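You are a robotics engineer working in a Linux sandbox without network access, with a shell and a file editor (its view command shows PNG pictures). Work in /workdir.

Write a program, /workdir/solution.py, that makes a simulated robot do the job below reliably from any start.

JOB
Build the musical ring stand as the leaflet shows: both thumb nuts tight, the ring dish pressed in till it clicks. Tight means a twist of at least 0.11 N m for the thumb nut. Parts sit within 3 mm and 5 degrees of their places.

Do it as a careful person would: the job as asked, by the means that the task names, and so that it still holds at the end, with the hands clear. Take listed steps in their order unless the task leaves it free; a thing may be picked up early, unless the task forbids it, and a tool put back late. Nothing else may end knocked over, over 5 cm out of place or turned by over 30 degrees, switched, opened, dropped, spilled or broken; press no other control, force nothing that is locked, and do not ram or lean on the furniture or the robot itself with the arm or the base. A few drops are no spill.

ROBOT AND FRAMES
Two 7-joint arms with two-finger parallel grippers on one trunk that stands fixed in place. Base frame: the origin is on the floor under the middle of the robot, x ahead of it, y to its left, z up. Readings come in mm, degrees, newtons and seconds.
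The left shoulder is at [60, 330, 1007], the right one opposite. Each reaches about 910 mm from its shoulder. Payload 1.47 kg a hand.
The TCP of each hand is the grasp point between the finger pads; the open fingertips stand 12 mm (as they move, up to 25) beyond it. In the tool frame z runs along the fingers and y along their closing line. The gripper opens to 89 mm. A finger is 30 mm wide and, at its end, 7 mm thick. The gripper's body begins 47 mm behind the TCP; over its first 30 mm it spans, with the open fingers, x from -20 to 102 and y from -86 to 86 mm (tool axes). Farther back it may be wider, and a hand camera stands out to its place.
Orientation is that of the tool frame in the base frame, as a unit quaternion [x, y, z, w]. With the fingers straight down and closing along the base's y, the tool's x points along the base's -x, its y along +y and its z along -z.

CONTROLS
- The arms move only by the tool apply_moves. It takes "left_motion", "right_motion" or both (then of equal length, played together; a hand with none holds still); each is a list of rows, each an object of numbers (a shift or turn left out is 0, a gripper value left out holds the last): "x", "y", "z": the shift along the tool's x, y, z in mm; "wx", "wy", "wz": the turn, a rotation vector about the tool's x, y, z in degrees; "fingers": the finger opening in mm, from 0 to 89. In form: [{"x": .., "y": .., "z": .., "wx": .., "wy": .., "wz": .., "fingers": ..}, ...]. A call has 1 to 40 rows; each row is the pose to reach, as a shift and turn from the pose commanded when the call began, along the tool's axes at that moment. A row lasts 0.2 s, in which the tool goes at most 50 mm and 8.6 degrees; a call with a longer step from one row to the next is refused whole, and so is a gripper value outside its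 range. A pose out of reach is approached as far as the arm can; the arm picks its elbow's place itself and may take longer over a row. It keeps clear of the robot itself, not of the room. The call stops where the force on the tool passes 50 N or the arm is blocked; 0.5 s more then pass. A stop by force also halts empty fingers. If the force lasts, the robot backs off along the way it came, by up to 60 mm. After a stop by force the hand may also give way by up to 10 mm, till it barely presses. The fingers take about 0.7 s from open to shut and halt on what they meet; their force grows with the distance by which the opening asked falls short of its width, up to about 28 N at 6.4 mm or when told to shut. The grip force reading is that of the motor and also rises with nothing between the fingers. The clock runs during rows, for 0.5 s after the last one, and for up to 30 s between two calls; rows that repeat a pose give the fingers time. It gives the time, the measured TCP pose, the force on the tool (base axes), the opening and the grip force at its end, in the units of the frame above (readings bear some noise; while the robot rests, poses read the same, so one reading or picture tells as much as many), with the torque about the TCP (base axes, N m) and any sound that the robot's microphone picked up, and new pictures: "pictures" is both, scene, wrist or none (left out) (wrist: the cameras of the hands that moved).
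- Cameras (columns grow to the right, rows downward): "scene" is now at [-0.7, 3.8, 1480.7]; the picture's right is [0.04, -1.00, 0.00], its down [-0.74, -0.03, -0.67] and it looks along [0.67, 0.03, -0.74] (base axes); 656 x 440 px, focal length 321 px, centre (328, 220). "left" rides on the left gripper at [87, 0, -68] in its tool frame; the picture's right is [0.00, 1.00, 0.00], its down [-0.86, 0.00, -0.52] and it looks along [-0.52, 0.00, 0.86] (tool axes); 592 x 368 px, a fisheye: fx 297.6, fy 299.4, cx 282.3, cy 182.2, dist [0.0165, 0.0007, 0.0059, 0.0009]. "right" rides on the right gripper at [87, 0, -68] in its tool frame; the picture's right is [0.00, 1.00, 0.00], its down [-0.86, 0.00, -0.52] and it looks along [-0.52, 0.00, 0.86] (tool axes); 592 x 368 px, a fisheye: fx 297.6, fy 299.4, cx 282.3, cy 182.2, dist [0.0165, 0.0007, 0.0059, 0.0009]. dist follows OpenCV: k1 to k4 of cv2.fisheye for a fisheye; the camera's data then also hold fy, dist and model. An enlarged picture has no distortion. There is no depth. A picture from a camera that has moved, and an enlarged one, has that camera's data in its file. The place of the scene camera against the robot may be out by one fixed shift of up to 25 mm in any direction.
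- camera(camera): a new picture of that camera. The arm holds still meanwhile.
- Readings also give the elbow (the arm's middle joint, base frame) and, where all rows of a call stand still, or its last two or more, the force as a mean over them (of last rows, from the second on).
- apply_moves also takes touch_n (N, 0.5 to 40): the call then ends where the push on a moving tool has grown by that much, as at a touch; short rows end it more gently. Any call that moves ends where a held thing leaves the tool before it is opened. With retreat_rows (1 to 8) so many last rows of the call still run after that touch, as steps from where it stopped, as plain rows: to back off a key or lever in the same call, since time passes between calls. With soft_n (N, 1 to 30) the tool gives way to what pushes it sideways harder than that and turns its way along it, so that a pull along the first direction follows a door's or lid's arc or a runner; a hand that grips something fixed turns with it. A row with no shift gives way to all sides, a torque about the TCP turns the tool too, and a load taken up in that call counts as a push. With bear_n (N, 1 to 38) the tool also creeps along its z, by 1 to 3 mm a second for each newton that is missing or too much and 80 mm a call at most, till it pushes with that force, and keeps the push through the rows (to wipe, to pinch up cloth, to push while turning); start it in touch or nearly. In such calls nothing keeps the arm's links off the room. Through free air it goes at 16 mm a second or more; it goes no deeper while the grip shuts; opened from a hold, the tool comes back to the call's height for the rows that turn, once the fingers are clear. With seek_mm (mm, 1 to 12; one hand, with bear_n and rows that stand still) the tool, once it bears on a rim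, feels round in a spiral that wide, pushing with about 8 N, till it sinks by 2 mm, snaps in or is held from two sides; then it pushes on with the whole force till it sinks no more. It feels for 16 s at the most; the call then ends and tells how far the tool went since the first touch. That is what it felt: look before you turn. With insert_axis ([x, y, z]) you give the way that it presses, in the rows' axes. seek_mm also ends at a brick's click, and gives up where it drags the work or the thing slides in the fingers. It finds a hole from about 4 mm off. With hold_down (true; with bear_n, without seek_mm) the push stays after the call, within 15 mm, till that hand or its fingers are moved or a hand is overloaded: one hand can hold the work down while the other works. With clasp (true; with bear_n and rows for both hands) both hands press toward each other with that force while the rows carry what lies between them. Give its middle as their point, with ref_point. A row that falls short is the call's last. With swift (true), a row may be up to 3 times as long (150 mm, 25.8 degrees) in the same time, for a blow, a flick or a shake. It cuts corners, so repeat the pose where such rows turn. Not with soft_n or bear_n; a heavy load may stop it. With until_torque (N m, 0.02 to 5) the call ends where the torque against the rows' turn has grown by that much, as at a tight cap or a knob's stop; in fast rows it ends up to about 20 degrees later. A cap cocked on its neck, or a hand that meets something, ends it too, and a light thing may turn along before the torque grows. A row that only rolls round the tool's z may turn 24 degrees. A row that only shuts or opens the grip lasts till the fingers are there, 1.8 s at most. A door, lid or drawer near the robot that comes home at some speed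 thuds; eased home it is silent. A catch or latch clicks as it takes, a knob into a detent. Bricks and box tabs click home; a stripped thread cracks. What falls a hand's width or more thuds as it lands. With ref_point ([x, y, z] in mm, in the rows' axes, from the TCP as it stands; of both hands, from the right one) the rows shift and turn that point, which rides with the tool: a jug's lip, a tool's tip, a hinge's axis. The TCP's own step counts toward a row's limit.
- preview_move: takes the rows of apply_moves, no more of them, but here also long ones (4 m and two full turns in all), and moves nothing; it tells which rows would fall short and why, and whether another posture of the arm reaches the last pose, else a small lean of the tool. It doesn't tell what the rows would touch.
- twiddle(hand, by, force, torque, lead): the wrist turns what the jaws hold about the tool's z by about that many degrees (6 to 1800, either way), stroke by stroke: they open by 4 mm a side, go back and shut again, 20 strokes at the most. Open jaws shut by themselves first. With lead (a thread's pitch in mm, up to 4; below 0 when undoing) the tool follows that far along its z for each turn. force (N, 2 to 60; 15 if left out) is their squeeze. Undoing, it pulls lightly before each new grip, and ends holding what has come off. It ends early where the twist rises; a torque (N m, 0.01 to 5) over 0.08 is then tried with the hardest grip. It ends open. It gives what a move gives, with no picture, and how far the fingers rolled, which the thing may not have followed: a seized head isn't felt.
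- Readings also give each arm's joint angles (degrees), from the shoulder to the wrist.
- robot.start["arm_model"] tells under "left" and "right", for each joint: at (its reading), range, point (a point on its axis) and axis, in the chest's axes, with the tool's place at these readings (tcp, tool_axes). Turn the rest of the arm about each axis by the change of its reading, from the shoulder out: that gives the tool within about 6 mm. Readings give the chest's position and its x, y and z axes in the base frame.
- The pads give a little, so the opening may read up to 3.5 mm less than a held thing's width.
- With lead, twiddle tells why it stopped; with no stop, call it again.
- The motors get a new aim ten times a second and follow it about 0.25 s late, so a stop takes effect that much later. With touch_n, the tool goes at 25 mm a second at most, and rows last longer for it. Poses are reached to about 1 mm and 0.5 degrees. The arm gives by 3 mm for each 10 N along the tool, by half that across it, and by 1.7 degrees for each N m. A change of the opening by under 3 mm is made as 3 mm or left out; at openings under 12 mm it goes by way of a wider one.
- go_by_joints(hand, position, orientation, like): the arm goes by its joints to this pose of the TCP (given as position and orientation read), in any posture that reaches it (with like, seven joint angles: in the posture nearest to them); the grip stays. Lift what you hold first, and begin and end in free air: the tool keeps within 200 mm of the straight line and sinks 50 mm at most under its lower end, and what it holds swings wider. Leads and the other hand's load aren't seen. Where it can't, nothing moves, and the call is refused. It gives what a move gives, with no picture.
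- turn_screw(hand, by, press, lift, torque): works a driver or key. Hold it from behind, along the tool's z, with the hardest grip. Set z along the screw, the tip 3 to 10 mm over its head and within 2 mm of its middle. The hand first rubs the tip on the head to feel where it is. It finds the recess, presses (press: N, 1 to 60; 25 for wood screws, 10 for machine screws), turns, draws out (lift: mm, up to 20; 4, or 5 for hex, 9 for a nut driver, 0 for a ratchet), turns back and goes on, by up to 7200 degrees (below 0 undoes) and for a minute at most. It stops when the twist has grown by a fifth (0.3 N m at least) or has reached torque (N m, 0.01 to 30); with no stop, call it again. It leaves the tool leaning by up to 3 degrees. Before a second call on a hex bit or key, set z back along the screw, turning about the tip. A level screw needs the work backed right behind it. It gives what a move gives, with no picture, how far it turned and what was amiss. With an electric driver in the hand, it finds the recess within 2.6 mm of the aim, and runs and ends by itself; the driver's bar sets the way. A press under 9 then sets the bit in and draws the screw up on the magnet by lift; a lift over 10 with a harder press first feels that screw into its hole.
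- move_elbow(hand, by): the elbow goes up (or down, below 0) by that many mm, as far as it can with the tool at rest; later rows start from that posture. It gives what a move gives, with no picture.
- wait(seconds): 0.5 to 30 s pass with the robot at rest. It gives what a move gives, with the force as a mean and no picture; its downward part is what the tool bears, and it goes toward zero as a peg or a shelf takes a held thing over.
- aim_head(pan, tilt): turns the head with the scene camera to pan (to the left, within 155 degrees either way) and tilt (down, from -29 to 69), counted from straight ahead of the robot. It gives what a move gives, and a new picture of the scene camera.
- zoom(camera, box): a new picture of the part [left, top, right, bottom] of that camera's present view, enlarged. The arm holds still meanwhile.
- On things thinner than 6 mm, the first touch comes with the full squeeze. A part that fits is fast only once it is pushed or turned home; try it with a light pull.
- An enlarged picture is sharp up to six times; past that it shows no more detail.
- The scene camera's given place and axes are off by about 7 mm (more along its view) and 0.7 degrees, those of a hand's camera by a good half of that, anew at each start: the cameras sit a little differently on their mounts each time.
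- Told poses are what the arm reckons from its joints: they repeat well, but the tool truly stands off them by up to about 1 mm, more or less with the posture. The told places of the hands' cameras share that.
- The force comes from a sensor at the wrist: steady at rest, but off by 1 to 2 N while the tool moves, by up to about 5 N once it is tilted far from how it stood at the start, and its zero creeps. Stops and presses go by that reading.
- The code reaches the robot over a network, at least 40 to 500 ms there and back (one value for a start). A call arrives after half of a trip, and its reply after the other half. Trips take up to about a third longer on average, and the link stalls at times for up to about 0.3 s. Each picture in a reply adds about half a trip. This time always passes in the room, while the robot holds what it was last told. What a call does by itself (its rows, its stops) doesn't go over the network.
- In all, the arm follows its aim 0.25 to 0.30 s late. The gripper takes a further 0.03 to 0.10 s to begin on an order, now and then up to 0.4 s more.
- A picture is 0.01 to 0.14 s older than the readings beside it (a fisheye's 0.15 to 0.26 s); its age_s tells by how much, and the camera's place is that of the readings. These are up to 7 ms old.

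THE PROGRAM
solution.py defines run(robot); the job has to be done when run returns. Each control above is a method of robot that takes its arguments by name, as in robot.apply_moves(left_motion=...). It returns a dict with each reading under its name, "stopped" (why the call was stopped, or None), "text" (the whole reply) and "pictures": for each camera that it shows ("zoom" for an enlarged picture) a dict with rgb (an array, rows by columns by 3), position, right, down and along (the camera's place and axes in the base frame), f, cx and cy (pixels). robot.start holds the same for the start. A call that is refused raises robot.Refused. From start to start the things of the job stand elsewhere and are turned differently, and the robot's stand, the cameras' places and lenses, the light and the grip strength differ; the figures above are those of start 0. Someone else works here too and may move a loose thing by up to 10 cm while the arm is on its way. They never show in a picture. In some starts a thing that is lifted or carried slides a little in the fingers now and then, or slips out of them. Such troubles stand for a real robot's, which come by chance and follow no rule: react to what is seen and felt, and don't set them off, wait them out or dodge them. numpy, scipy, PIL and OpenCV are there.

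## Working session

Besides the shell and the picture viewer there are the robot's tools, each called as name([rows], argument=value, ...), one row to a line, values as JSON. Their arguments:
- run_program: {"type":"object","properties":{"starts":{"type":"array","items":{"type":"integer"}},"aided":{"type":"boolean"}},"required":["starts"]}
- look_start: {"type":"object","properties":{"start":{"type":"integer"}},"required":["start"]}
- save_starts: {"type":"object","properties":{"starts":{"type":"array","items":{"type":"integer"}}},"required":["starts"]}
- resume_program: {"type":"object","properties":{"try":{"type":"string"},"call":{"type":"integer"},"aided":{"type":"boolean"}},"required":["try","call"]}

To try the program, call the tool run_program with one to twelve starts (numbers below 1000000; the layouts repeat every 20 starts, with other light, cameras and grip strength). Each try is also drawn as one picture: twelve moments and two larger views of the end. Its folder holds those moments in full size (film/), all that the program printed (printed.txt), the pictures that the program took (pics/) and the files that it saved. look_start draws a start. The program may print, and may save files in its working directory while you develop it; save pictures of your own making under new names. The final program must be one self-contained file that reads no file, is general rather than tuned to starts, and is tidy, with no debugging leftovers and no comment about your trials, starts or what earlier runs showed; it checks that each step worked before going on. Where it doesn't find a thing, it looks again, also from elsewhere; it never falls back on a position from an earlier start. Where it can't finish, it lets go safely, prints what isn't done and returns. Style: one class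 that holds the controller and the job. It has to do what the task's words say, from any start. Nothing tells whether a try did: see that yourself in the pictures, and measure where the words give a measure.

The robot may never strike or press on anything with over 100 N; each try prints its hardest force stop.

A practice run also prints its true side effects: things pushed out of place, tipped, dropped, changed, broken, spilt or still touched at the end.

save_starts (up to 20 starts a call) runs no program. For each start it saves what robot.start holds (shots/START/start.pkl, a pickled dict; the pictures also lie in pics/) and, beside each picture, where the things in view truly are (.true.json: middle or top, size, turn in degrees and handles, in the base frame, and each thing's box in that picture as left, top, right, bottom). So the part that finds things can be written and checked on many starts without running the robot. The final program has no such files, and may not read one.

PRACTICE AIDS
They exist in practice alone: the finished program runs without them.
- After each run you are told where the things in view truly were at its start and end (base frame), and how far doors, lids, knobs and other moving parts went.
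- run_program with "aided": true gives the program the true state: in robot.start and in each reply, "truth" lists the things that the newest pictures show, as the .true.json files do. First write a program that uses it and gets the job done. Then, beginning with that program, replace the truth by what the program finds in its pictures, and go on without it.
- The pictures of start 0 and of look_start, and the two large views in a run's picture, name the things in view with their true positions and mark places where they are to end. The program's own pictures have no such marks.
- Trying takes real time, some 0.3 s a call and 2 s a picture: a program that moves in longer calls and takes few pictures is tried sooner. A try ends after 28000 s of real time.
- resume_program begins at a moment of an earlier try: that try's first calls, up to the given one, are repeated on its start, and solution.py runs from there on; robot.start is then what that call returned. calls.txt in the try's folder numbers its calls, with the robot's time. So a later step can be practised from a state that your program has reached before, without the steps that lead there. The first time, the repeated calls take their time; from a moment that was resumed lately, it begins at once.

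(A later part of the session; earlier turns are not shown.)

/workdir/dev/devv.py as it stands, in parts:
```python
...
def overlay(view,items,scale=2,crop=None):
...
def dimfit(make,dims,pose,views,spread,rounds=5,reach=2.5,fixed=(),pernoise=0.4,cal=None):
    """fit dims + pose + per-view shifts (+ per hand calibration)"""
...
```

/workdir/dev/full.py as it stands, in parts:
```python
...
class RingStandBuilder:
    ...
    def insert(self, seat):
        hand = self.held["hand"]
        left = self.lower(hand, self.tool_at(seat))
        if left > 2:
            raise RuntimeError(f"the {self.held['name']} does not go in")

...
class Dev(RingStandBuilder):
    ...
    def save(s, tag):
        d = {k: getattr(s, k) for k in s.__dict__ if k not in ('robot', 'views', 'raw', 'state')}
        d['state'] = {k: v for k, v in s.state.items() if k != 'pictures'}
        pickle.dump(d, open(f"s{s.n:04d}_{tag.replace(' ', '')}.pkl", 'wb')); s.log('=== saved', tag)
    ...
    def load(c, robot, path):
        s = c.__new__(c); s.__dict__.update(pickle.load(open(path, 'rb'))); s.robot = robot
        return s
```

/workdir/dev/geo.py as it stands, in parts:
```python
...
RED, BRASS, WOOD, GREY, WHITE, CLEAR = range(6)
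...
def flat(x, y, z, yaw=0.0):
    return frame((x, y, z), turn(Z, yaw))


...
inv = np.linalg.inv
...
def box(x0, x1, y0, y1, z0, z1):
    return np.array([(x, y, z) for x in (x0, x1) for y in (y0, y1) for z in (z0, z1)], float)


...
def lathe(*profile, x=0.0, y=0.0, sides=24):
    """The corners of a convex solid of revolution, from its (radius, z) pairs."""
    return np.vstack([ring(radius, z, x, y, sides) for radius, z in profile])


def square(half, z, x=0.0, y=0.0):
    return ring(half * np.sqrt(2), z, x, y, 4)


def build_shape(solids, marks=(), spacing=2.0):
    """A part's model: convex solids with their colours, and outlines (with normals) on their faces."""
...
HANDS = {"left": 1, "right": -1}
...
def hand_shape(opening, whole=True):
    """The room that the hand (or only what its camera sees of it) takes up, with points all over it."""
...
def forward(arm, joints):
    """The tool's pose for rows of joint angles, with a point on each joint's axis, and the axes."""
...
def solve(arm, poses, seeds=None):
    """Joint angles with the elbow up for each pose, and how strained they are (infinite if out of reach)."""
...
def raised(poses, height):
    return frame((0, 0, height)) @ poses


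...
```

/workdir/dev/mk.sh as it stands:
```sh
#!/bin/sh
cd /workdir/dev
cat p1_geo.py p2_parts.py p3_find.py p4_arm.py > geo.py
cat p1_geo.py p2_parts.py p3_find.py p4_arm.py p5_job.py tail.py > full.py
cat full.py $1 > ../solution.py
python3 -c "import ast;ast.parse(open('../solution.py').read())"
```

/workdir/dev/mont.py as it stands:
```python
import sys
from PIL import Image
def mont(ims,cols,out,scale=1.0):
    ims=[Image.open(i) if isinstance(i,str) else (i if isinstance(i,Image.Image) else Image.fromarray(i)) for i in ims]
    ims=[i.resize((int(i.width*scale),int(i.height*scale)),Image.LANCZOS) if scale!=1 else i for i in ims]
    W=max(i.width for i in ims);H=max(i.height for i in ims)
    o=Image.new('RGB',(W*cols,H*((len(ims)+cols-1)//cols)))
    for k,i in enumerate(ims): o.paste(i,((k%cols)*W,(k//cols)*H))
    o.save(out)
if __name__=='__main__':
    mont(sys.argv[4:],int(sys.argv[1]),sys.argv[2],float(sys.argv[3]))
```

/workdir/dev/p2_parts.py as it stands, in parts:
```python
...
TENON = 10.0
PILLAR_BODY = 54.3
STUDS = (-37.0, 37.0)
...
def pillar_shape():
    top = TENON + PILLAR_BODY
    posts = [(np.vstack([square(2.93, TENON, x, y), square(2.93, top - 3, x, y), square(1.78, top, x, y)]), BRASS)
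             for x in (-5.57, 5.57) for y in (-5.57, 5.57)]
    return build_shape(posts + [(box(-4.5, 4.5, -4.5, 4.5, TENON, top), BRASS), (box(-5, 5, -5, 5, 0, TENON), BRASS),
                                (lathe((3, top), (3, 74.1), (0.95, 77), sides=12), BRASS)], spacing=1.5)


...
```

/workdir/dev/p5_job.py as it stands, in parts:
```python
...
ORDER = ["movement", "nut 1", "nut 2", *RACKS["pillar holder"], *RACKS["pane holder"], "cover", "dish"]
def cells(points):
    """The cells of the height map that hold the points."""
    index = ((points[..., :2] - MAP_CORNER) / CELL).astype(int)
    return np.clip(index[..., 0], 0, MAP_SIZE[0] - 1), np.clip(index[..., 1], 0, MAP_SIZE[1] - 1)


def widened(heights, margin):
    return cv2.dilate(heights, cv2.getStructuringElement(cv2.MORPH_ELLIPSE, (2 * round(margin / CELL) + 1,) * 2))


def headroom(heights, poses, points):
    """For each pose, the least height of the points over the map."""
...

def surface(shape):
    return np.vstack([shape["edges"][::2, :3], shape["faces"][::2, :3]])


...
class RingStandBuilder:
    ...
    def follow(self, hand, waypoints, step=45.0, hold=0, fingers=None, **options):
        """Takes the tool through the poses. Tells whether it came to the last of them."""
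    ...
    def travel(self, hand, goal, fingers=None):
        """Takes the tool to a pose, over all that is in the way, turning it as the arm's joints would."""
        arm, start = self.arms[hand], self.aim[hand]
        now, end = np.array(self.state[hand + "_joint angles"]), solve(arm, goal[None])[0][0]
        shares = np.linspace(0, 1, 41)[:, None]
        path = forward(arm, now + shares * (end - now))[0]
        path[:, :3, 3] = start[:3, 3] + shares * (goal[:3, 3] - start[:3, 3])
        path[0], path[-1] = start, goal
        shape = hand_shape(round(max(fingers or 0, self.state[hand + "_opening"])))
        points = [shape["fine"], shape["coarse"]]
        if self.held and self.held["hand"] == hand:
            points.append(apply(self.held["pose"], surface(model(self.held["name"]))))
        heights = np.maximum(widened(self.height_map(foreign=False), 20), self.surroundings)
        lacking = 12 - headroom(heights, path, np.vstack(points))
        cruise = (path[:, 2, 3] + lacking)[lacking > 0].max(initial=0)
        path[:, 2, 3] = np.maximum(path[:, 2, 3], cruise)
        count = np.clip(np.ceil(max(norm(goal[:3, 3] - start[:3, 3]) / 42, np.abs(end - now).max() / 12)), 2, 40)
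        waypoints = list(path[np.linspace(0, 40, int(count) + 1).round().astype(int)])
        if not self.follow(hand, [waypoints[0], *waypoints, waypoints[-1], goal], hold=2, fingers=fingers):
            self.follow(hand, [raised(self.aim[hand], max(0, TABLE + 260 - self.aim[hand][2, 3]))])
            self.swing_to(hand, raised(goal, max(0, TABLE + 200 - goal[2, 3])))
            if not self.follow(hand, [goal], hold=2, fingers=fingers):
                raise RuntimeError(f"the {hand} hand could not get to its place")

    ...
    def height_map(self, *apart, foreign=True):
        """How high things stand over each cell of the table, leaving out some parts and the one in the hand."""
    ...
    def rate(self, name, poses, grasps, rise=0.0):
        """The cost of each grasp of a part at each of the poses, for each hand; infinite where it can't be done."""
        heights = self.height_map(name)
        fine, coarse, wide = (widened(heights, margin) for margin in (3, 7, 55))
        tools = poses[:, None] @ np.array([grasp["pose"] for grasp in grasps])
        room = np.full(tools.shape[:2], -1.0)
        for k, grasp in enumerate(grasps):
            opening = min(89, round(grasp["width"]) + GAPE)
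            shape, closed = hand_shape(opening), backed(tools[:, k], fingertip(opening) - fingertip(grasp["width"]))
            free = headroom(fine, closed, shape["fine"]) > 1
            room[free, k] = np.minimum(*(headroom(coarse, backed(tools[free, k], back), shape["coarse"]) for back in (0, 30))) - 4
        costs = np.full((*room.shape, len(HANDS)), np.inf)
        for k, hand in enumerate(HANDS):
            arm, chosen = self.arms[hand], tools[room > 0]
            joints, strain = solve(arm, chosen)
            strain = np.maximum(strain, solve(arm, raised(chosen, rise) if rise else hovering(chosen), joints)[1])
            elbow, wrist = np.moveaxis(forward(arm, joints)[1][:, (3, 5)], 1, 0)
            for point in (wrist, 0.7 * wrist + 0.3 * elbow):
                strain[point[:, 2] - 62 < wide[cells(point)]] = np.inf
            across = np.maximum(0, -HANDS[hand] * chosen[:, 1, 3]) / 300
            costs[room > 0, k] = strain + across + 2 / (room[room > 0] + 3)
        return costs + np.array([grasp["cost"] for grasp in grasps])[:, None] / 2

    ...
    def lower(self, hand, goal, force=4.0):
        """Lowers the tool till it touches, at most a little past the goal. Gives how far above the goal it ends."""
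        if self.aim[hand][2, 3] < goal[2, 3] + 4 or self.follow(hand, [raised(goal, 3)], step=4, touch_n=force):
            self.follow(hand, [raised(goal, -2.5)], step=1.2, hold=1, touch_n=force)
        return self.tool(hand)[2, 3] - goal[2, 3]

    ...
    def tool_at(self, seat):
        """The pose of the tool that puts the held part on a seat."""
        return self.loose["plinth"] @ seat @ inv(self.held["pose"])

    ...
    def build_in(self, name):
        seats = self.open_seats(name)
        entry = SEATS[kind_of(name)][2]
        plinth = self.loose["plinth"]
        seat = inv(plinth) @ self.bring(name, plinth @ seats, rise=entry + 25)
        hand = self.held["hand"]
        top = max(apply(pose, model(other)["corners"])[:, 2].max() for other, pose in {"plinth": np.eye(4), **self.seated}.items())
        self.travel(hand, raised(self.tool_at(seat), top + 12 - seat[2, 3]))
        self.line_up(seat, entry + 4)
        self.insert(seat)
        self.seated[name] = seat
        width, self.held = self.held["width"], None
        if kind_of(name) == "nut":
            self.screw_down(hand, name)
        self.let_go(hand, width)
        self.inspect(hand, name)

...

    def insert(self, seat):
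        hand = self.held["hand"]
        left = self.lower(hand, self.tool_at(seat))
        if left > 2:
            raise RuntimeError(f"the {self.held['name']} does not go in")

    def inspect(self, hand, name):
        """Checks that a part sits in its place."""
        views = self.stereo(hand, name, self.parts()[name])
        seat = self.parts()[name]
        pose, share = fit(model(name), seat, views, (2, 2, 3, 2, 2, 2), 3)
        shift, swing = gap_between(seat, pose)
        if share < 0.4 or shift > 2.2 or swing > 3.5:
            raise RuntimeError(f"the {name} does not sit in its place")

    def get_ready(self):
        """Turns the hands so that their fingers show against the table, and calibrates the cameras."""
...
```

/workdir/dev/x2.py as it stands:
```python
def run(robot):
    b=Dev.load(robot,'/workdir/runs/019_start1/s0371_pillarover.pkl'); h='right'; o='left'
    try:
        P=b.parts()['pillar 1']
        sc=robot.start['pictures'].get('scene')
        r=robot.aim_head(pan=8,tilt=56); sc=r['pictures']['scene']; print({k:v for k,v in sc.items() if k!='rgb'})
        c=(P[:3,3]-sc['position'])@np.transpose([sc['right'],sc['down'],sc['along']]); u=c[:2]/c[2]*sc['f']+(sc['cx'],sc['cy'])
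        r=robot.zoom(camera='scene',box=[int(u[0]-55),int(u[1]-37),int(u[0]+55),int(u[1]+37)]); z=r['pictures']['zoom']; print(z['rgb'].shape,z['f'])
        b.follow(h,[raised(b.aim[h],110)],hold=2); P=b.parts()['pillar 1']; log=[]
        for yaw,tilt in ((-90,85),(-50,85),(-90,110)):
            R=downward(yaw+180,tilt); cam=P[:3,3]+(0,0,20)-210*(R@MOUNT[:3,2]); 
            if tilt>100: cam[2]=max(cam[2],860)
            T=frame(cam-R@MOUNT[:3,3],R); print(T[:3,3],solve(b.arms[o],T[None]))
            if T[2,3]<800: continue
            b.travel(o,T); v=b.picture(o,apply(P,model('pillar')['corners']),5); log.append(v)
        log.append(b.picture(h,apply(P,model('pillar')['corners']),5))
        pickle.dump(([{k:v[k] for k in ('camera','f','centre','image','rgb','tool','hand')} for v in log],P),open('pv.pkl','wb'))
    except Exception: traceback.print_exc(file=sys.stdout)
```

View /tmp/m.png

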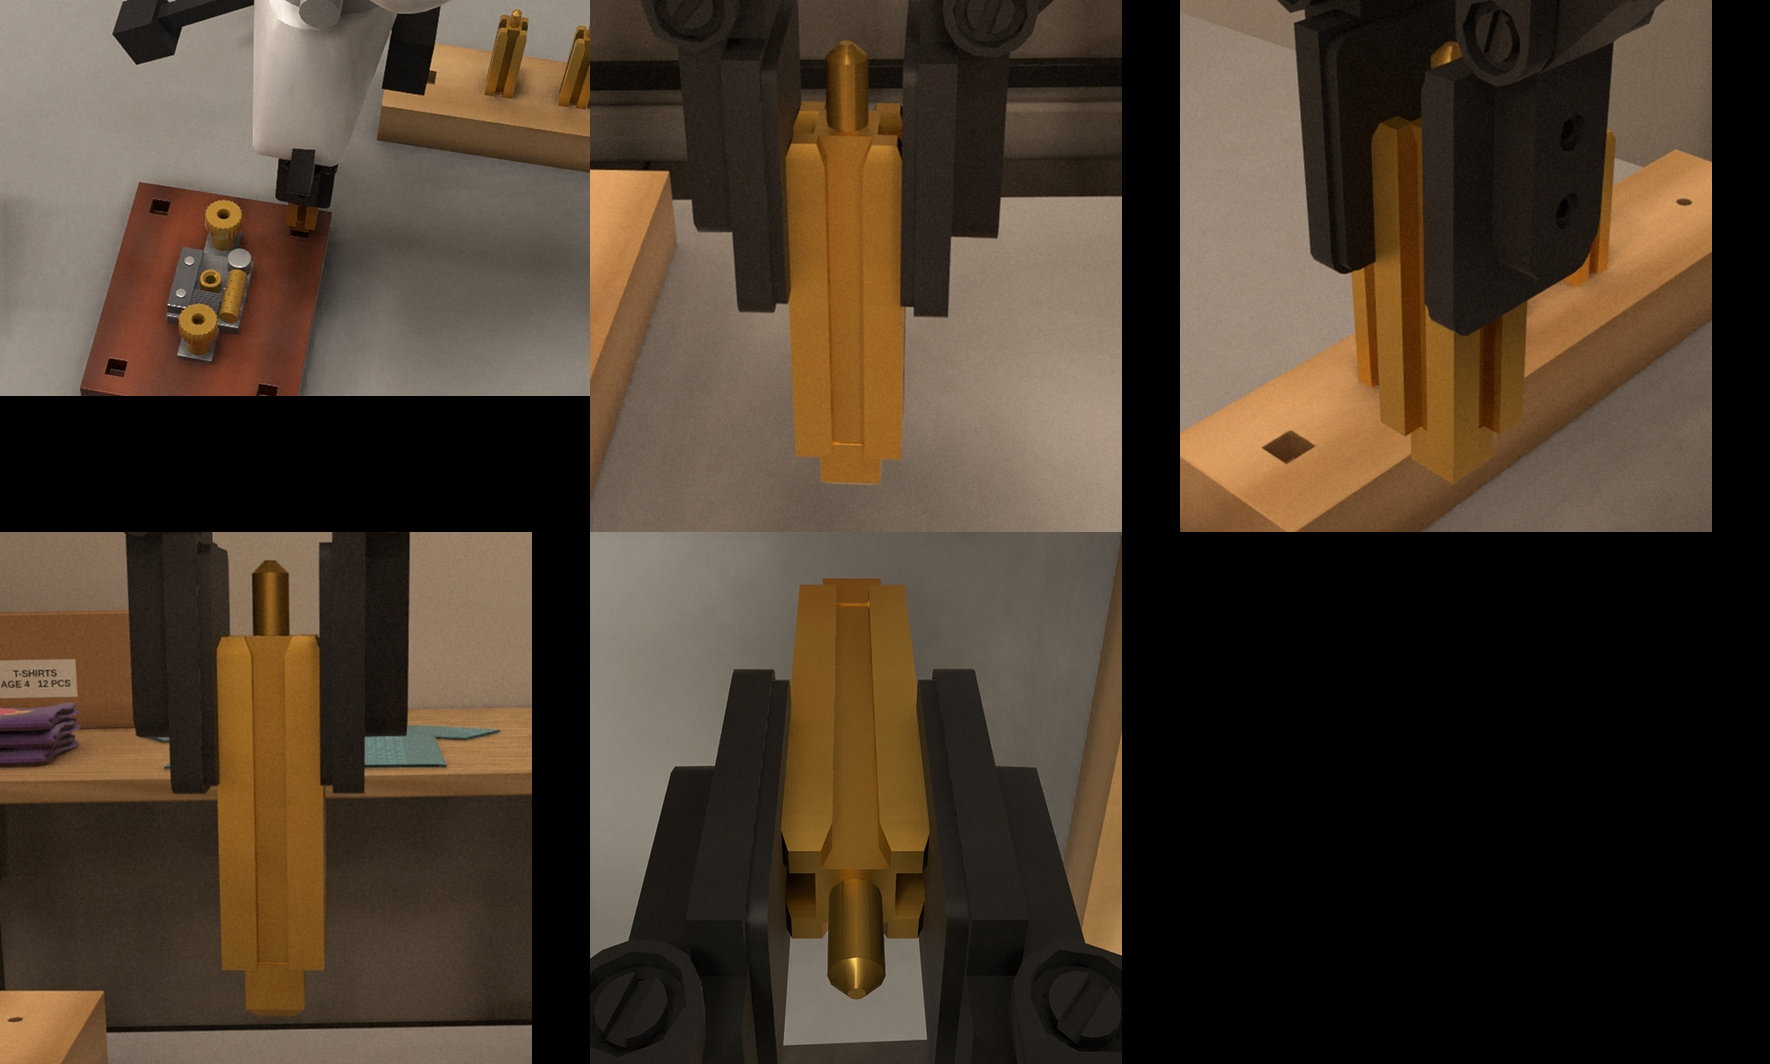

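```bash
cd /workdir/dev && sed -n 60,90p devv.py; cat > /tmp/c4.py <<'E'
import sys; sys.path.insert(0,'/workdir/dev')
from devv import *
log,P=pickle.load(open('/workdir/runs/020_start1/pv.pkl','rb'))
views=[{**v,'screens':[(hand_shape(17,False),log[-1]['tool'],0.3)]} for v in log]
def make(d):
    top=d['top']; T=d['tenon']
    posts = [(np.vstack([square(d['ph'], T, x, y), square(d['ph'], top - 3, x, y), square(d['pt'], top, x, y)]), BRASS) for x in (-d['po'], d['po']) for y in (-d['po'], d['po'])]
    return build_shape(posts + [(box(-4.5, 4.5, -4.5, 4.5, T, top), BRASS), (np.vstack([square(d['t0'],0),square(d['t1'],d['tc']),square(d['t1'],T)]), BRASS),
                                (lathe((3, top), (3, d['p1']), (0.95, 77), sides=12), BRASS)], spacing=0.7)
d=dict(top=64.3,tenon=10,ph=2.93,pt=1.78,po=5.57,t0=3.3,t1=5,tc=2.5,p1=74.1)
r=dimfit(make,d,P,views,(3,3,3,1,1,1),pernoise=1.0)
print(r[0] if isinstance(r[0],dict) else r)
dims,pose,vs=r[:3]
mont([overlay(v,[(make(dims),pose)],1.5,20) for v in vs],4,'/tmp/m.png')
E
python3 /tmp/c4.py
```

```text
                        memo[k]=e[:,:3]+e[:,3:6]*((pts-e[:,:3])*e[:,3:6]).sum(1)[:,None]
                out.append(((project(v,apply(P2,memo[k]))-px)*n).sum(1)/(0.3*span))
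            return np.r_[np.concatenate(out),x[nd:]*2,x[:nd]*0.3]
        for it in range(3):
            r0=res(x); J=np.stack([(res(x+0.02*e)-r0)/0.02 for e in np.eye(len(x))],1)
            m=len(r0)-len(x); st=np.zeros(len(x))
            for k in range(6):
                w=np.ones(len(r0)); w[:m]=1/(1+(r0+J@st)[:m]**2)
                st=-np.linalg.solve((J.T*w)@J,(J.T*w)@r0)
            x=x+st
    sh,P,vs=unpack(x)
    info=dict(med=np.median(np.abs(res(x)[:m]))*0.6,shifts=x[nd+6:nd+6+3*len(views)].reshape(-1,3)*pernoise,cal={h:x[nd+6+3*len(views)+6*j:][:6]*[4,4,4,.4,.4,.4] for j,h in enumerate(hands)})
    return {**dims,**dict(zip(keys,(d0+x[:nd]).round(2).tolist()))},sh,P,vs,info
NOM=frame((87,0,-68),turn(Y,-31.2)@turn(Z,90))
def plate(x0,x1,y0,y1,z0,z1,r):
    a=np.radians(np.linspace(0,90,6)); pts=[]
    for y in (y0,y1):
        pts+=[(x1-r+r*np.cos(t),y,z1-r+r*np.sin(t)) for t in a]+[(x1,y,z0)]
        pts+=[(x0+r-r*np.cos(t),y,z1-r+r*np.sin(t)) for t in a]+[(x0,y,z0)]
    return np.array(pts)
def tipz(w): return 25.3-54.5+np.sqrt(54.5**2-(w/2-9.5)**2)
def prep(v,white=None):
    if white is None:
        px=v['image'].reshape(-1,3); px=px[(px[:,1]>70)&((px[:,0]-px[:,2])/(px[:,0]+1)<0.3)]; white=np.median(px,0)
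    v['colours']=colour_maps(v['image'],white.astype(np.float32)); v['edge maps']={}; v['white']=white
    return v
{'top': 65.04, 'tenon': 10.14, 'ph': 2.97, 'pt': 1.76, 'po': 5.62, 't0': 2.91, 't1': 5.01, 'tc': 1.96, 'p1': 74.97}Traceback (most recent call last):
  File "/tmp/c4.py", line 14, in <module>
    mont([overlay(v,[(make(dims),pose)],1.5,20) for v in vs],4,'/tmp/m.png')
          ~~~~~~~^^^^^^^^^^^^^^^^^^^^^^^^^^^^^^
  File "/workdir/dev/devv.py", line 14, in overlay
    im=cv2.resize(view['rgb'],None,fx=scale,fy=scale,interpolation=cv2.INTER_CUBIC); allp=[]
                  ~~~~^^^^^^^
IndexError: only integers, slices (`:`), ellipsis (`...`), numpy.newaxis (`None`) and integer or boolean arrays are valid indices
```

View /tmp/m.png

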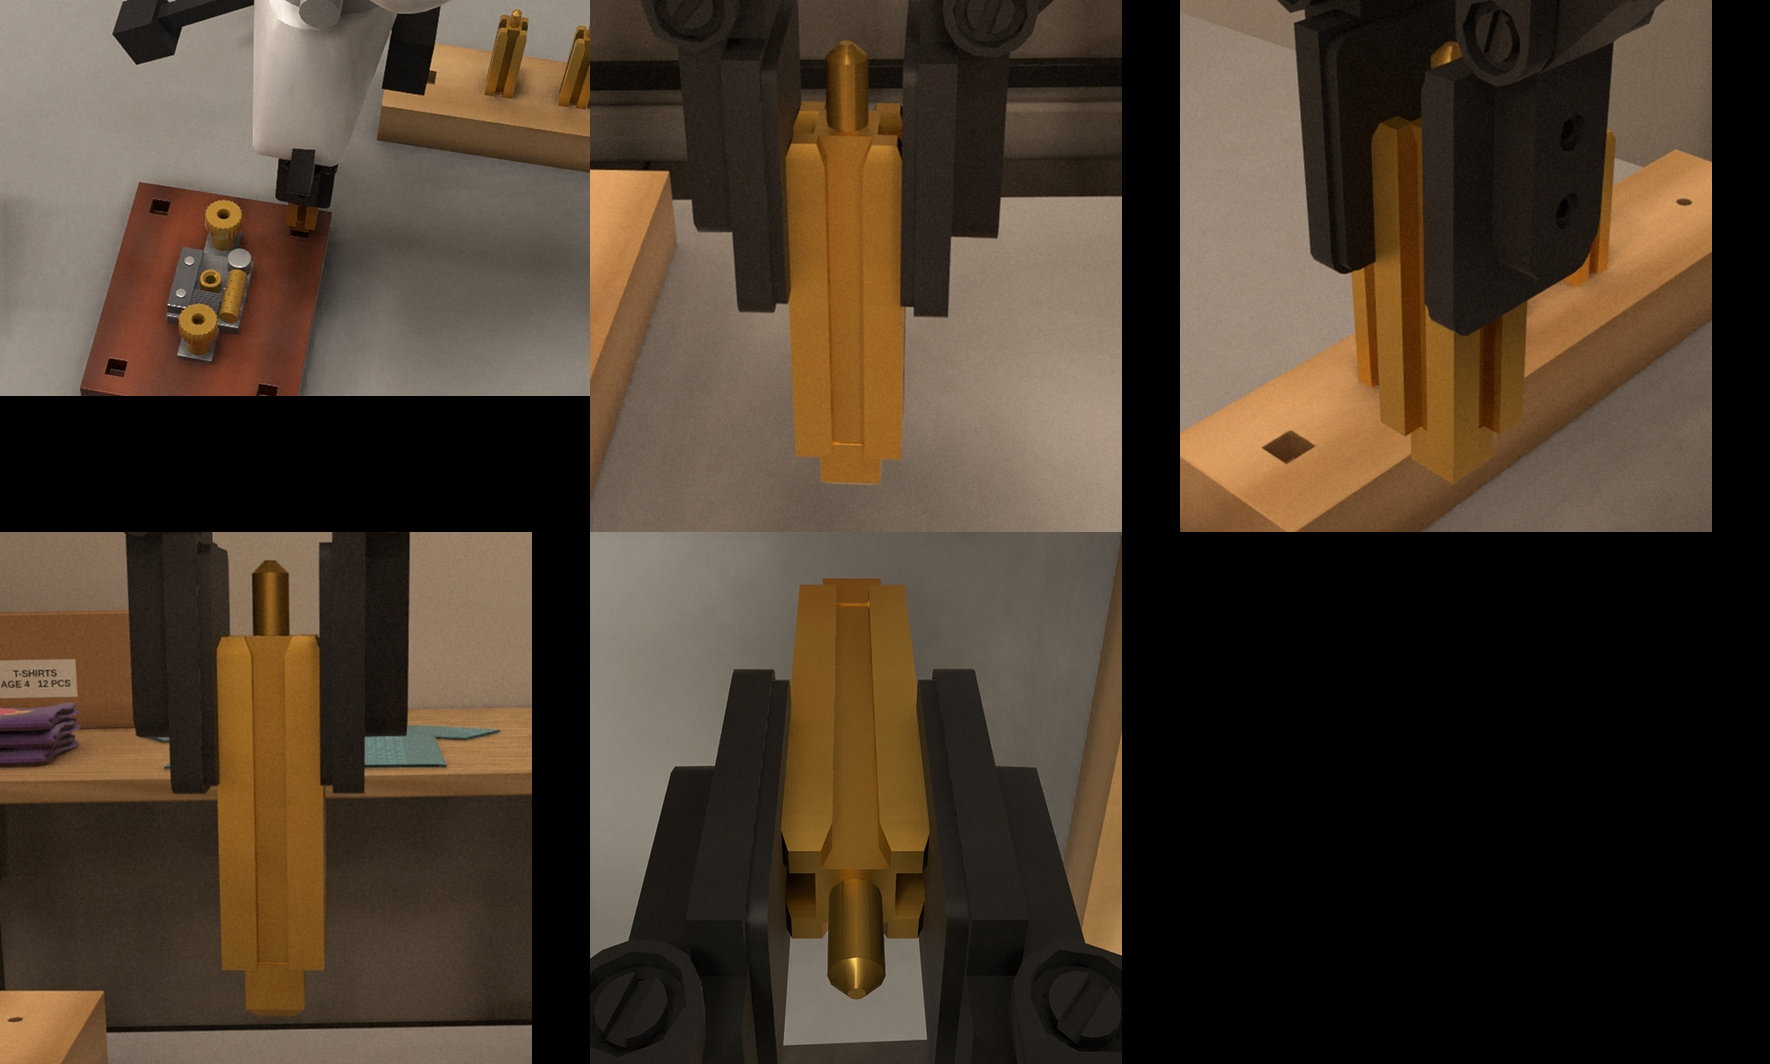

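```bash
cd /workdir/dev && python3 - <<'E'
s=open('p2_parts.py').read()
s=s.replace("PILLAR_BODY = 54.3","PILLAR_BODY = 55.0")
s=s.replace('''    return build_shape(posts + [(box(-4.5, 4.5, -4.5, 4.5, TENON, top), BRASS), (box(-5, 5, -5, 5, 0, TENON), BRASS),
                                (lathe((3, top), (3, 74.1), (0.95, 77), sides=12), BRASS)], spacing=1.5)''','''    return build_shape(posts + [(box(-4.5, 4.5, -4.5, 4.5, TENON, top), BRASS),
                                (np.vstack([square(3, 0), square(5, 2), square(5, TENON)]), BRASS),
                                (lathe((3, top), (3, 75), (0.95, 77), sides=12), BRASS)], spacing=1.5)''')
open('p2_parts.py','w').write(s)
s=open('p5_job.py').read()
s=s.replace('''def surface(shape):''','''def arm_headroom(heights, arm, joints):
    """For each row of joint angles, the least height of the wrist and the forearm over the map."""
    elbow, wrist = np.moveaxis(forward(arm, joints)[1][:, (3, 5)], 1, 0)
    points = np.stack([wrist, 0.7 * wrist + 0.3 * elbow])
    return (points[..., 2] - 62 - widened(heights, 55)[cells(points)]).min(axis=0)


def surface(shape):''')
s=s.replace('''        fine, coarse, wide = (widened(heights, margin) for margin in (3, 7, 55))''','''        fine, coarse = widened(heights, 3), widened(heights, 7)''')
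s=s.replace('''            elbow, wrist = np.moveaxis(forward(arm, joints)[1][:, (3, 5)], 1, 0)
            for point in (wrist, 0.7 * wrist + 0.3 * elbow):
                strain[point[:, 2] - 62 < wide[cells(point)]] = np.inf
            across = np.maximum(0, -HANDS[hand] * chosen[:, 1, 3]) / 300
            costs[room > 0, k] = strain + across + 2 / (room[room > 0] + 3)
''','''            strain[arm_headroom(heights, arm, joints) < 0] = np.inf
            across = np.maximum(0, -HANDS[hand] * chosen[:, 1, 3]) / 300
            like_other_view = np.maximum(0, -HANDS[hand] * chosen[:, 1, 0] - 0.5) * 2 * (rise > 0)
            costs[room > 0, k] = strain + across + like_other_view + 2 / (room[room > 0] + 3)
''')
s=s.replace('''        lacking = 12 - headroom(heights, path, np.vstack(points))
''','''        lacking = np.maximum(12 - headroom(heights, path, np.vstack(points)),
                             -arm_headroom(self.height_map(), arm, solve(arm, path)[0]))
''')
s=s.replace('''        self.insert(seat)
''','''        self.insert(seat, entry)
''')
a=s.index("    def insert("); b=s.index("    def inspect(")
s=s[:a]+'''    def insert(self, seat, entry):
        """Lowers the held part onto its seat. Where it lands on a rim, it tries again a little to the side."""
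        hand = self.held["hand"]
        for x, y in ((0, 0), (1, 0), (-1, 0), (0, 1), (0, -1), (1.5, 1), (-1.5, -1), (1.5, -1), (-1.5, 1), (2, 0), (-2, 0)):
            goal = self.tool_at(seat @ flat(x, y, 0))
            self.follow(hand, [raised(goal, entry + 3)], hold=2)
            if self.lower(hand, goal, 7) < 2:
                return
            self.follow(hand, [raised(self.aim[hand], goal[2, 3] + entry + 3 - self.aim[hand][2, 3])], step=10)
        raise RuntimeError(f"the {self.held['name']} does not go in")

'''+s[b:]
s=s.replace('''            raise RuntimeError(f"the {name} does not sit in its place")
''','''            raise RuntimeError(f"the {name} does not sit in its place")
        self.seated[name] = inv(self.loose["plinth"]) @ pose
''')
open('p5_job.py','w').write(s)
open('x2.py','w').write('''def run(robot):
    b=Dev.load(robot,'/workdir/runs/019_start1/s0352_nut2.pkl')
    try:
        for n in ORDER[3:-1]: b.build_in(n); b.save(n)
    except Exception: traceback.print_exc(file=sys.stdout)
''')
E
sh mk.sh x2.py
```

```text
(no output)
```

resume_program(try="019_start1", call=352)

```text
start 1: the program ran to its end; ended at 961 s after 206 calls; force stops 0; side effects: none; picture: runs/021_start1/film.png
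truly, at the start (base frame, mm): wooden plinth middle [524.0, 102.0, 757.0], turned 166.0 degrees; music movement middle [488.0, -180.0, 749.0], turned -155.0 degrees; pillar middle [645.0, -36.0, 803.0], turned -93.0 degrees; pillar middle [643.0, -82.0, 803.0], turned -93.0 degrees; pillar middle [640.0, -128.0, 803.0], turned -93.0 degrees; pillar middle [638.0, -174.0, 803.0], turned -93.0 degrees; long pane middle [454.0, 373.0, 774.0], turned -87.0 degrees; long pane middle [498.0, 375.0, 774.0], turned -87.0 degrees; short pane middle [480.0, 287.0, 774.0], turned 3.0 degrees; short pane middle [482.0, 247.0, 774.0], turned 3.0 degrees; wooden cover middle [704.0, 373.0, 751.0], turned -21.0 degrees; thumb nut middle [493.0, -12.0, 750.0], turned 32.0 degrees; thumb nut middle [538.0, -99.0, 750.0], turned -77.0 degrees; ring dish middle [717.0, 58.0, 773.0], turned -74.0 degrees; pane holder middle [478.0, 329.0, 749.0], turned -87.0 degrees
truly, at the end (base frame, mm): wooden plinth middle [475.0, 70.0, 757.0], turned 173.0 degrees; music movement middle [476.0, 70.0, 770.0], turned 172.0 degrees; pillar middle [528.0, 20.0, 790.0], turned 173.0 degrees; pillar middle [413.0, 34.0, 790.0], turned 173.0 degrees; pillar middle [539.0, 105.0, 790.0], turned 173.0 degrees; pillar middle [423.0, 120.0, 790.0], turned -6.0 degrees; long pane middle [482.0, 112.0, 788.0], turned 173.0 degrees; long pane middle [470.0, 27.0, 788.0], turned -8.0 degrees; short pane middle [418.0, 77.0, 788.0], turned 83.0 degrees; short pane middle [534.0, 62.0, 788.0], turned 83.0 degrees; wooden cover middle [704.0, 373.0, 751.0], turned -21.0 degrees; thumb nut middle [595.0, 123.0, 753.0], turned -21.0 degrees; thumb nut middle [512.0, 65.0, 778.0], turned 151.0 degrees;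 ring dish middle [717.0, 58.0, 773.0], turned -74.0 degrees; pane holder middle [478.0, 329.0, 749.0], turned -87.0 degrees; pillar holder middle [639.0, -146.0, 757.0], turned -93.0 degrees
6 873s]   gauge long pane 2 share 0.72 plinth 0.94 [-0.21 -1.74 -0.11  0.23] inhand [-0.32  0.26  0.39  0.31 -0.24 -0.39] aim-cam [ 0.24  1.16  0.96  0.13 -0.18 -0.21]
[499 876s]   gauge long pane 2 share 0.71 plinth 0.97 [-0.08 -1.52 -0.16  0.24] inhand [ 0.03 -0.06  0.17  0.02 -0.06  0.06] aim-cam [-0.36  0.75  0.81 -0.02 -0.23 -0.01]
[503 884s]   lower 1.5 [-0.2, -0.1, 0.9]
[508 888s]   inspect long pane 2 0.65 [-0.91  0.35  0.34 -0.53  0.05 -0.36]
[508 888s] === saved long pane 2
[508 888s] route short pane 1 left pick [483. 247. 807.   2.   0.] place [534.  62. 820.  83.   0.] w 4 True 0.2s
[510 892s]   look short pane 1 True 0.82 [0.57 0.54]
[514 898s]   grip 4.0 25.3 [0.2, -0.5, 0.1] [-0.07 -0.08  0.39]
[519 906s]   gauge short pane 1 share 0.86 plinth 0.75 [-0.91 -1.43  0.06 -0.14] inhand [-0.68 -0.11  0.54  0.06  0.81  0.3 ] aim-cam [-0.29 -0.46  0.39  0.09  0.03  0.24]
[522 908s]   gauge short pane 1 share 0.89 plinth 0.64 [-0.65 -1.43  0.1  -0.1 ] inhand [-0.15  0.01  0.2  -0.05 -0.04 -0.03] aim-cam [-0.41 -0.34  0.21 -0.14  0.17 -0.16]
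[526 917s]   lower -0.1 [-1.5, 0.0, 4.9]
[531 921s]   inspect short pane 1 0.81 [-0.6  -0.91  0.14  0.01 -0.66  0.26]
[531 921s] === saved short pane 1
[531 921s] route short pane 2 left pick [481. 287. 807.   2.   0.] place [418.  78. 820.  83.   0.] w 4 True 0.2s
[534 928s]   look short pane 2 True 0.77 [0.43 0.35]
[538 934s]   grip 4.0 25.5 [0.1, -0.3, -0.1] [0.14 0.13 0.04]
[543 942s]   gauge short pane 2 share 0.77 plinth 0.76 [-0.72 -1.25  0.03  0.26] inhand [ 1.36 -0.41 -0.31  0.15  1.5   0.97] aim-cam [-0.32  0.01  0.79 -0.02  0.14  0.28]
[546 945s]   gauge short pane 2 share 0.71 plinth 0.80 [-0.53 -1.18  0.16  0.02] inhand [-0.77  0.09 -0.09 -0.01 -0.26 -0.22] aim-cam [-1.23 -0.67  1.04 -0.27 -0.01  0.22]
[549 949s]   lower 55.2 [0.0, -0.5, 0.1]
[553 957s]   lower 1.7 [-0.3, -0.4, 0.6]
[558 961s]   inspect short pane 2 0.72 [-1.22  0.01  2.21  0.85  0.59  0.69]
Traceback (most recent call last):
  File "solution.py", line 1385, in run
    for n in ORDER[3:-1]: b.build_in(n); b.save(n)
                          ~~~~~~~~~~^^^
  File "solution.py", line 1196, in build_in
    self.inspect(hand, name)
    ~~~~~~~~~~~~^^^^^^^^^^^^
  File "solution.py", line 1335, in inspect
    try: super().inspect(hand, name)
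         ~~~~~~~~~~~~~~~^^^^^^^^^^^^
  File "solution.py", line 1256, in inspect
    raise RuntimeError(f"the {name} does not sit in its place")
RuntimeError: the short pane 2 does not sit in its place
```

```bash
cd /workdir; cut -c1-170 runs/021_start1/printed.txt | head -70
```

```text
[352 649s] route pillar 1 right pick [646. -36. 829.  87.   0.] place [524.  31. 814.  -3.   0.] w 17 True 0.4s
[354 657s]   swing left [21.9, -50.0, 36.3, 140.2, 14.9, 78.1, -113.6]
[359 671s]   look pillar 1 True 0.92 [1.19 0.53]
[363 677s]   grip 17.3 27.8 [0.2, 0.0, 0.6] [-0.18  0.63 -0.25]
[368 684s]   gauge pillar 1 share 0.84 plinth 0.77 [0.06 0.86 1.6  0.  ] inhand [-0.13  0.12  1.72  0.13  0.62  0.29] aim-cam [ 0.65  0.44 -0.57  0.05  0.08 -0.05]
[371 687s]   gauge pillar 1 share 0.75 plinth 0.55 [-0.63  2.38  0.27  0.08] inhand [-0.28  0.1   0.32 -0.15  0.43 -0.93] aim-cam [ 1.09  0.26 -0.37 -0.03  0.25 -0.04]
[374 692s]   lower 11.5 [0.1, -0.3, 0.3]
[377 695s]   lower 11.2 [0.2, -0.2, 0.1]
[380 699s]   lower 9.7 [-0.3, -0.8, 0.7]
[384 704s]   lower 1.3 [0.6, -1.2, 0.9]
[389 708s]   inspect pillar 1 0.87 [ 0.04  0.09  0.19 -0.01  0.04 -1.42]
[389 708s] === saved pillar 1
[389 708s] route pillar 2 right pick [644. -82. 829.  87.   0.] place [412.  35. 815.  -7.   0.] w 17 True 0.4s
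[392 715s]   look pillar 2 True 0.91 [1.31 0.54]
[396 721s]   grip 17.3 27.6 [0.5, -0.3, 0.4] [ 0.39 -0.35  0.6 ]
[401 729s]   gauge pillar 2 share 0.83 plinth 0.93 [0.35 0.17 1.06 0.02] inhand [-0.96  0.11  1.04  0.14 -0.02 -0.2 ] aim-cam [ 0.49  0.44 -0.3   0.07 -0.04 -0.26]
[404 732s]   gauge pillar 2 share 0.76 plinth 0.84 [ 0.66  0.15  1.6  -0.01] inhand [-0.12 -0.07  0.17  0.2   0.15  0.28] aim-cam [ 0.1   0.36 -0.66  0.19 -0.06  0.04]
[408 738s]   lower -0.6 [-1.0, -1.5, 4.5]
[413 743s]   inspect pillar 2 0.82 [-0.23  0.22  0.29  0.09  0.07  0.09]
[413 743s] === saved pillar 2
[413 743s] route pillar 3 right pick [ 641. -128.  829.   87.    0.] place [539. 106. 815.  -7.   0.] w 17 True 0.3s
[416 750s]   look pillar 3 True 0.91 [1.51 0.31]
[420 756s]   grip 17.3 27.5 [0.4, -0.1, 0.9] [-0.01  0.47  0.08]
[425 764s]   gauge pillar 3 share 0.79 plinth 0.87 [-0.06  0.06  1.15  0.21] inhand [-1.23  0.08  1.48 -0.03  0.5   0.27] aim-cam [-0.05 -0.05 -0.31  0.02 -0.09 -0.17]
[428 766s]   gauge pillar 3 share 0.81 plinth 0.77 [ 0.36 -0.55  1.56  0.02] inhand [ 0.16  0.1  -0.12 -0.05  0.14 -0.9 ] aim-cam [ 0.25 -0.18 -0.5   0.23 -0.24  0.32]
[432 773s]   lower -0.5 [-0.4, -0.9, 3.5]
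[437 777s]   inspect pillar 3 0.83 [-0.34 -0.11  0.36 -0.02 -0.1  -0.64]
[437 777s] === saved pillar 3
[437 777s] route pillar 4 right pick [ 638. -174.  829.  -93.    0.] place [423. 120. 815.  -7.   0.] w 17 True 0.3s
[439 783s]   look pillar 4 True 0.94 [1.35 0.27]
[443 789s]   grip 17.3 27.5 [0.3, -0.2, 0.6] [ 0.24 -0.51  0.92]
[448 796s]   gauge pillar 4 share 0.80 plinth 0.96 [ 0.28 -0.14  1.17 -0.14] inhand [-1.15  0.05  3.08  0.13  0.6   0.23] aim-cam [ 0.47 -0.54 -0.47  0.08 -0.31  0.07]
[451 799s]   gauge pillar 4 share 0.82 plinth 0.95 [ 0.66 -0.72  1.82 -0.08] inhand [ 0.28 -0.11 -0.39  0.   -0.38  1.21] aim-cam [-0.04 -0.07 -0.49 -0.01 -0.15  0.13]
[455 806s]   lower -0.5 [-1.0, -1.4, 4.2]
[460 810s]   inspect pillar 4 0.78 [-0.09  0.47  1.02  0.11  0.05  0.11]
[460 810s] === saved pillar 4
[460 810s] route long pane 1 left pick [499. 375. 807. -87.   0.] place [471.  27. 821.  -7.   0.] w 4 True 0.3s
[464 825s]   look long pane 1 True 0.93 [1.18 1.02]
[468 831s]   grip 4.0 25.7 [0.0, -0.5, 0.2] [ 0.39  0.47 -0.  ]
[473 839s]   gauge long pane 1 share 0.68 plinth 0.93 [-0.24 -1.18 -0.3   0.16] inhand [-1.92  0.14  0.31  0.49  0.07 -0.2 ] aim-cam [-1.1   0.44 -0.38 -0.03 -0.06  0.44]
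[476 841s]   gauge long pane 1 share 0.75 plinth 0.94 [-0.33 -1.99 -0.22  0.15] inhand [-0.13  0.13 -0.07 -0.19 -0.06 -0.23] aim-cam [-1.16  0.81 -0.32 -0.22 -0.25  0.38]
[480 850s]   lower 1.1 [0.0, -0.3, 0.9]
[485 854s]   inspect long pane 1 0.56 [ 0.43 -0.57  0.43  0.59 -0.06 -0.61]
[485 854s] === saved long pane 1
[485 854s] route long pane 2 left pick [455. 373. 807.  92.   0.] place [481. 113. 820.  -7.   0.] w 4 True 0.3s
[488 861s]   look long pane 2 True 0.96 [1.44 0.14]
[492 867s]   grip 4.0 25.7 [0.1, -0.5, 0.1] [-0.32 -0.16 -0.83]
[496 873s]   gauge long pane 2 share 0.72 plinth 0.94 [-0.21 -1.74 -0.11  0.23] inhand [-0.32  0.26  0.39  0.31 -0.24 -0.39] aim-cam [ 0.24  1.16  0.96  0.13 -0.18 -0.21]
[499 876s]   gauge long pane 2 share 0.71 plinth 0.97 [-0.08 -1.52 -0.16  0.24] inhand [ 0.03 -0.06  0.17  0.02 -0.06  0.06] aim-cam [-0.36  0.75  0.81 -0.02 -0.23 -0.01]
[503 884s]   lower 1.5 [-0.2, -0.1, 0.9]
[508 888s]   inspect long pane 2 0.65 [-0.91  0.35  0.34 -0.53  0.05 -0.36]
[508 888s] === saved long pane 2
[508 888s] route short pane 1 left pick [483. 247. 807.   2.   0.] place [534.  62. 820.  83.   0.] w 4 True 0.2s
[510 892s]   look short pane 1 True 0.82 [0.57 0.54]
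[514 898s]   grip 4.0 25.3 [0.2, -0.5, 0.1] [-0.07 -0.08  0.39]
[519 906s]   gauge short pane 1 share 0.86 plinth 0.75 [-0.91 -1.43  0.06 -0.14] inhand [-0.68 -0.11  0.54  0.06  0.81  0.3 ] aim-cam [-0.29 -0.46  0.39  0.09  0.03  0.24
[522 908s]   gauge short pane 1 share 0.89 plinth 0.64 [-0.65 -1.43  0.1  -0.1 ] inhand [-0.15  0.01  0.2  -0.05 -0.04 -0.03] aim-cam [-0.41 -0.34  0.21 -0.14  0.17 -0.16
[526 917s]   lower -0.1 [-1.5, 0.0, 4.9]
[531 921s]   inspect short pane 1 0.81 [-0.6  -0.91  0.14  0.01 -0.66  0.26]
[531 921s] === saved short pane 1
[531 921s] route short pane 2 left pick [481. 287. 807.   2.   0.] place [418.  78. 820.  83.   0.] w 4 True 0.2s
[534 928s]   look short pane 2 True 0.77 [0.43 0.35]
[538 934s]   grip 4.0 25.5 [0.1, -0.3, -0.1] [0.14 0.13 0.04]
[543 942s]   gauge short pane 2 share 0.77 plinth 0.76 [-0.72 -1.25  0.03  0.26] inhand [ 1.36 -0.41 -0.31  0.15  1.5   0.97] aim-cam [-0.32  0.01  0.79 -0.02  0.14  0.28
[546 945s]   gauge short pane 2 share 0.71 plinth 0.80 [-0.53 -1.18  0.16  0.02] inhand [-0.77  0.09 -0.09 -0.01 -0.26 -0.22] aim-cam [-1.23 -0.67  1.04 -0.27 -0.01  0.22
[549 949s]   lower 55.2 [0.0, -0.5, 0.1]
[553 957s]   lower 1.7 [-0.3, -0.4, 0.6]
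[558 961s]   inspect short pane 2 0.72 [-1.22  0.01  2.21  0.85  0.59  0.69]
Traceback (most recent call last):
  File "solution.py", line 1385, in run
```

```bash
cd /workdir/runs/021_start1; python3 ../../dev/mont.py 1 /tmp/m.png 1.0 o0485* o0558*
```

```text
(no output)
```

View /tmp/m.png

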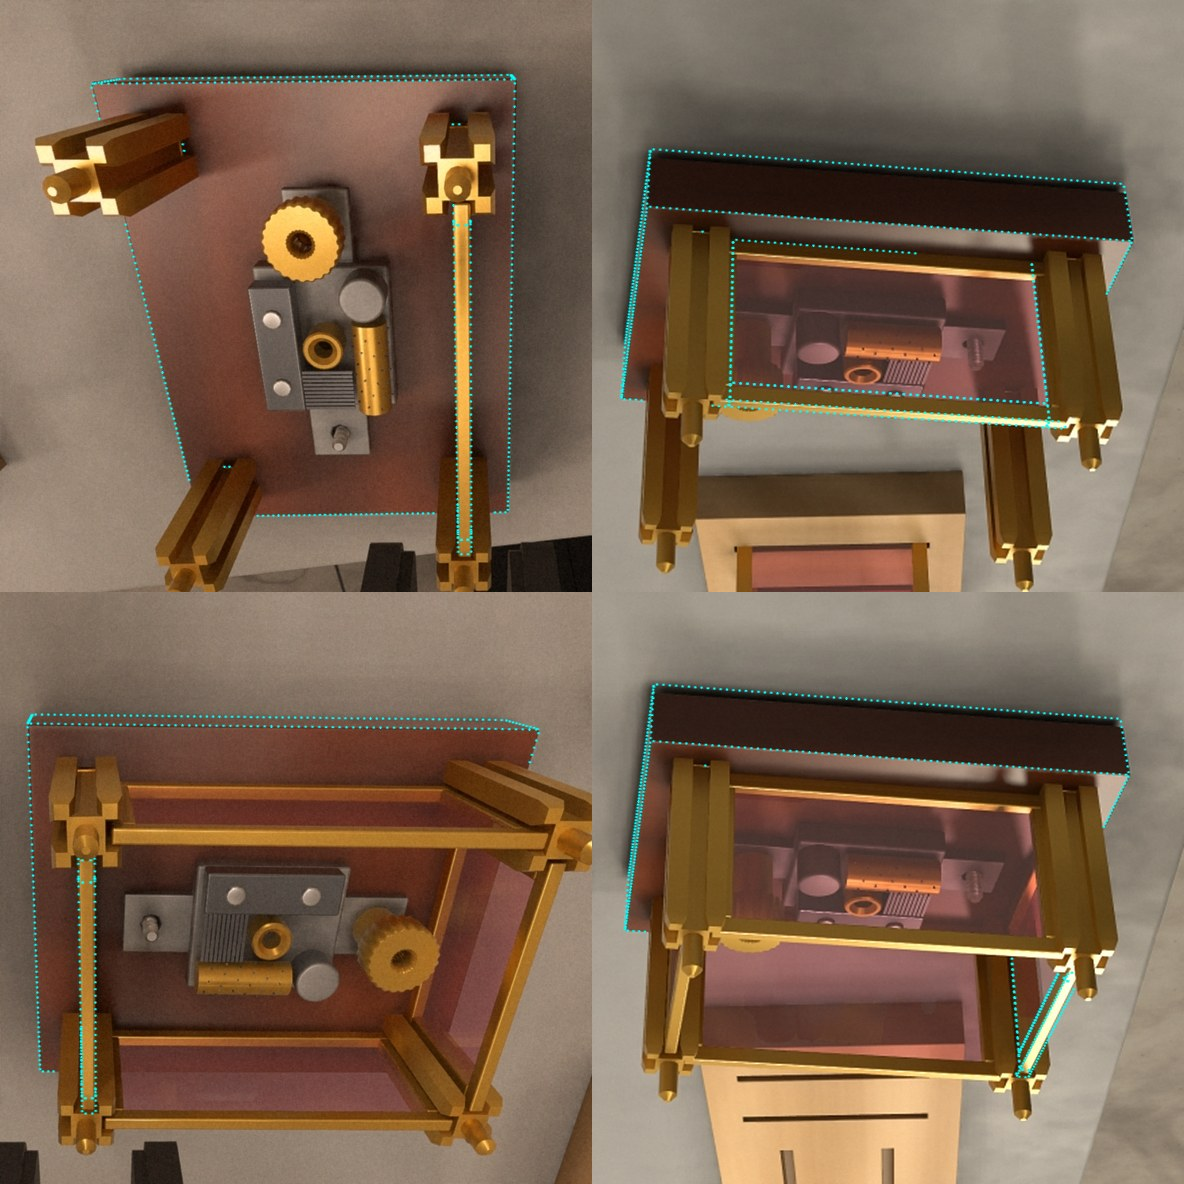

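```bash
cd /workdir/runs; python3 - <<'E'
import cv2,numpy as np
a=cv2.imread('021_start1/o0485_inspectlongpane1.jpg')[130:300,610:860]; b=cv2.imread('019_start1/o0370_gaugepillar1.jpg')[10:180,610:860]
c=cv2.imread('012_start1/o0178_gaugenut1.jpg')[100:270,610:860]
f=lambda a:cv2.resize(((a/255.)**0.5*255).astype(np.uint8),None,fx=2.2,fy=2.2,interpolation=cv2.INTER_CUBIC)
cv2.imwrite('/tmp/m.png',np.hstack([f(a),f(b),f(c)]))
E
```

```text
(no output)
```

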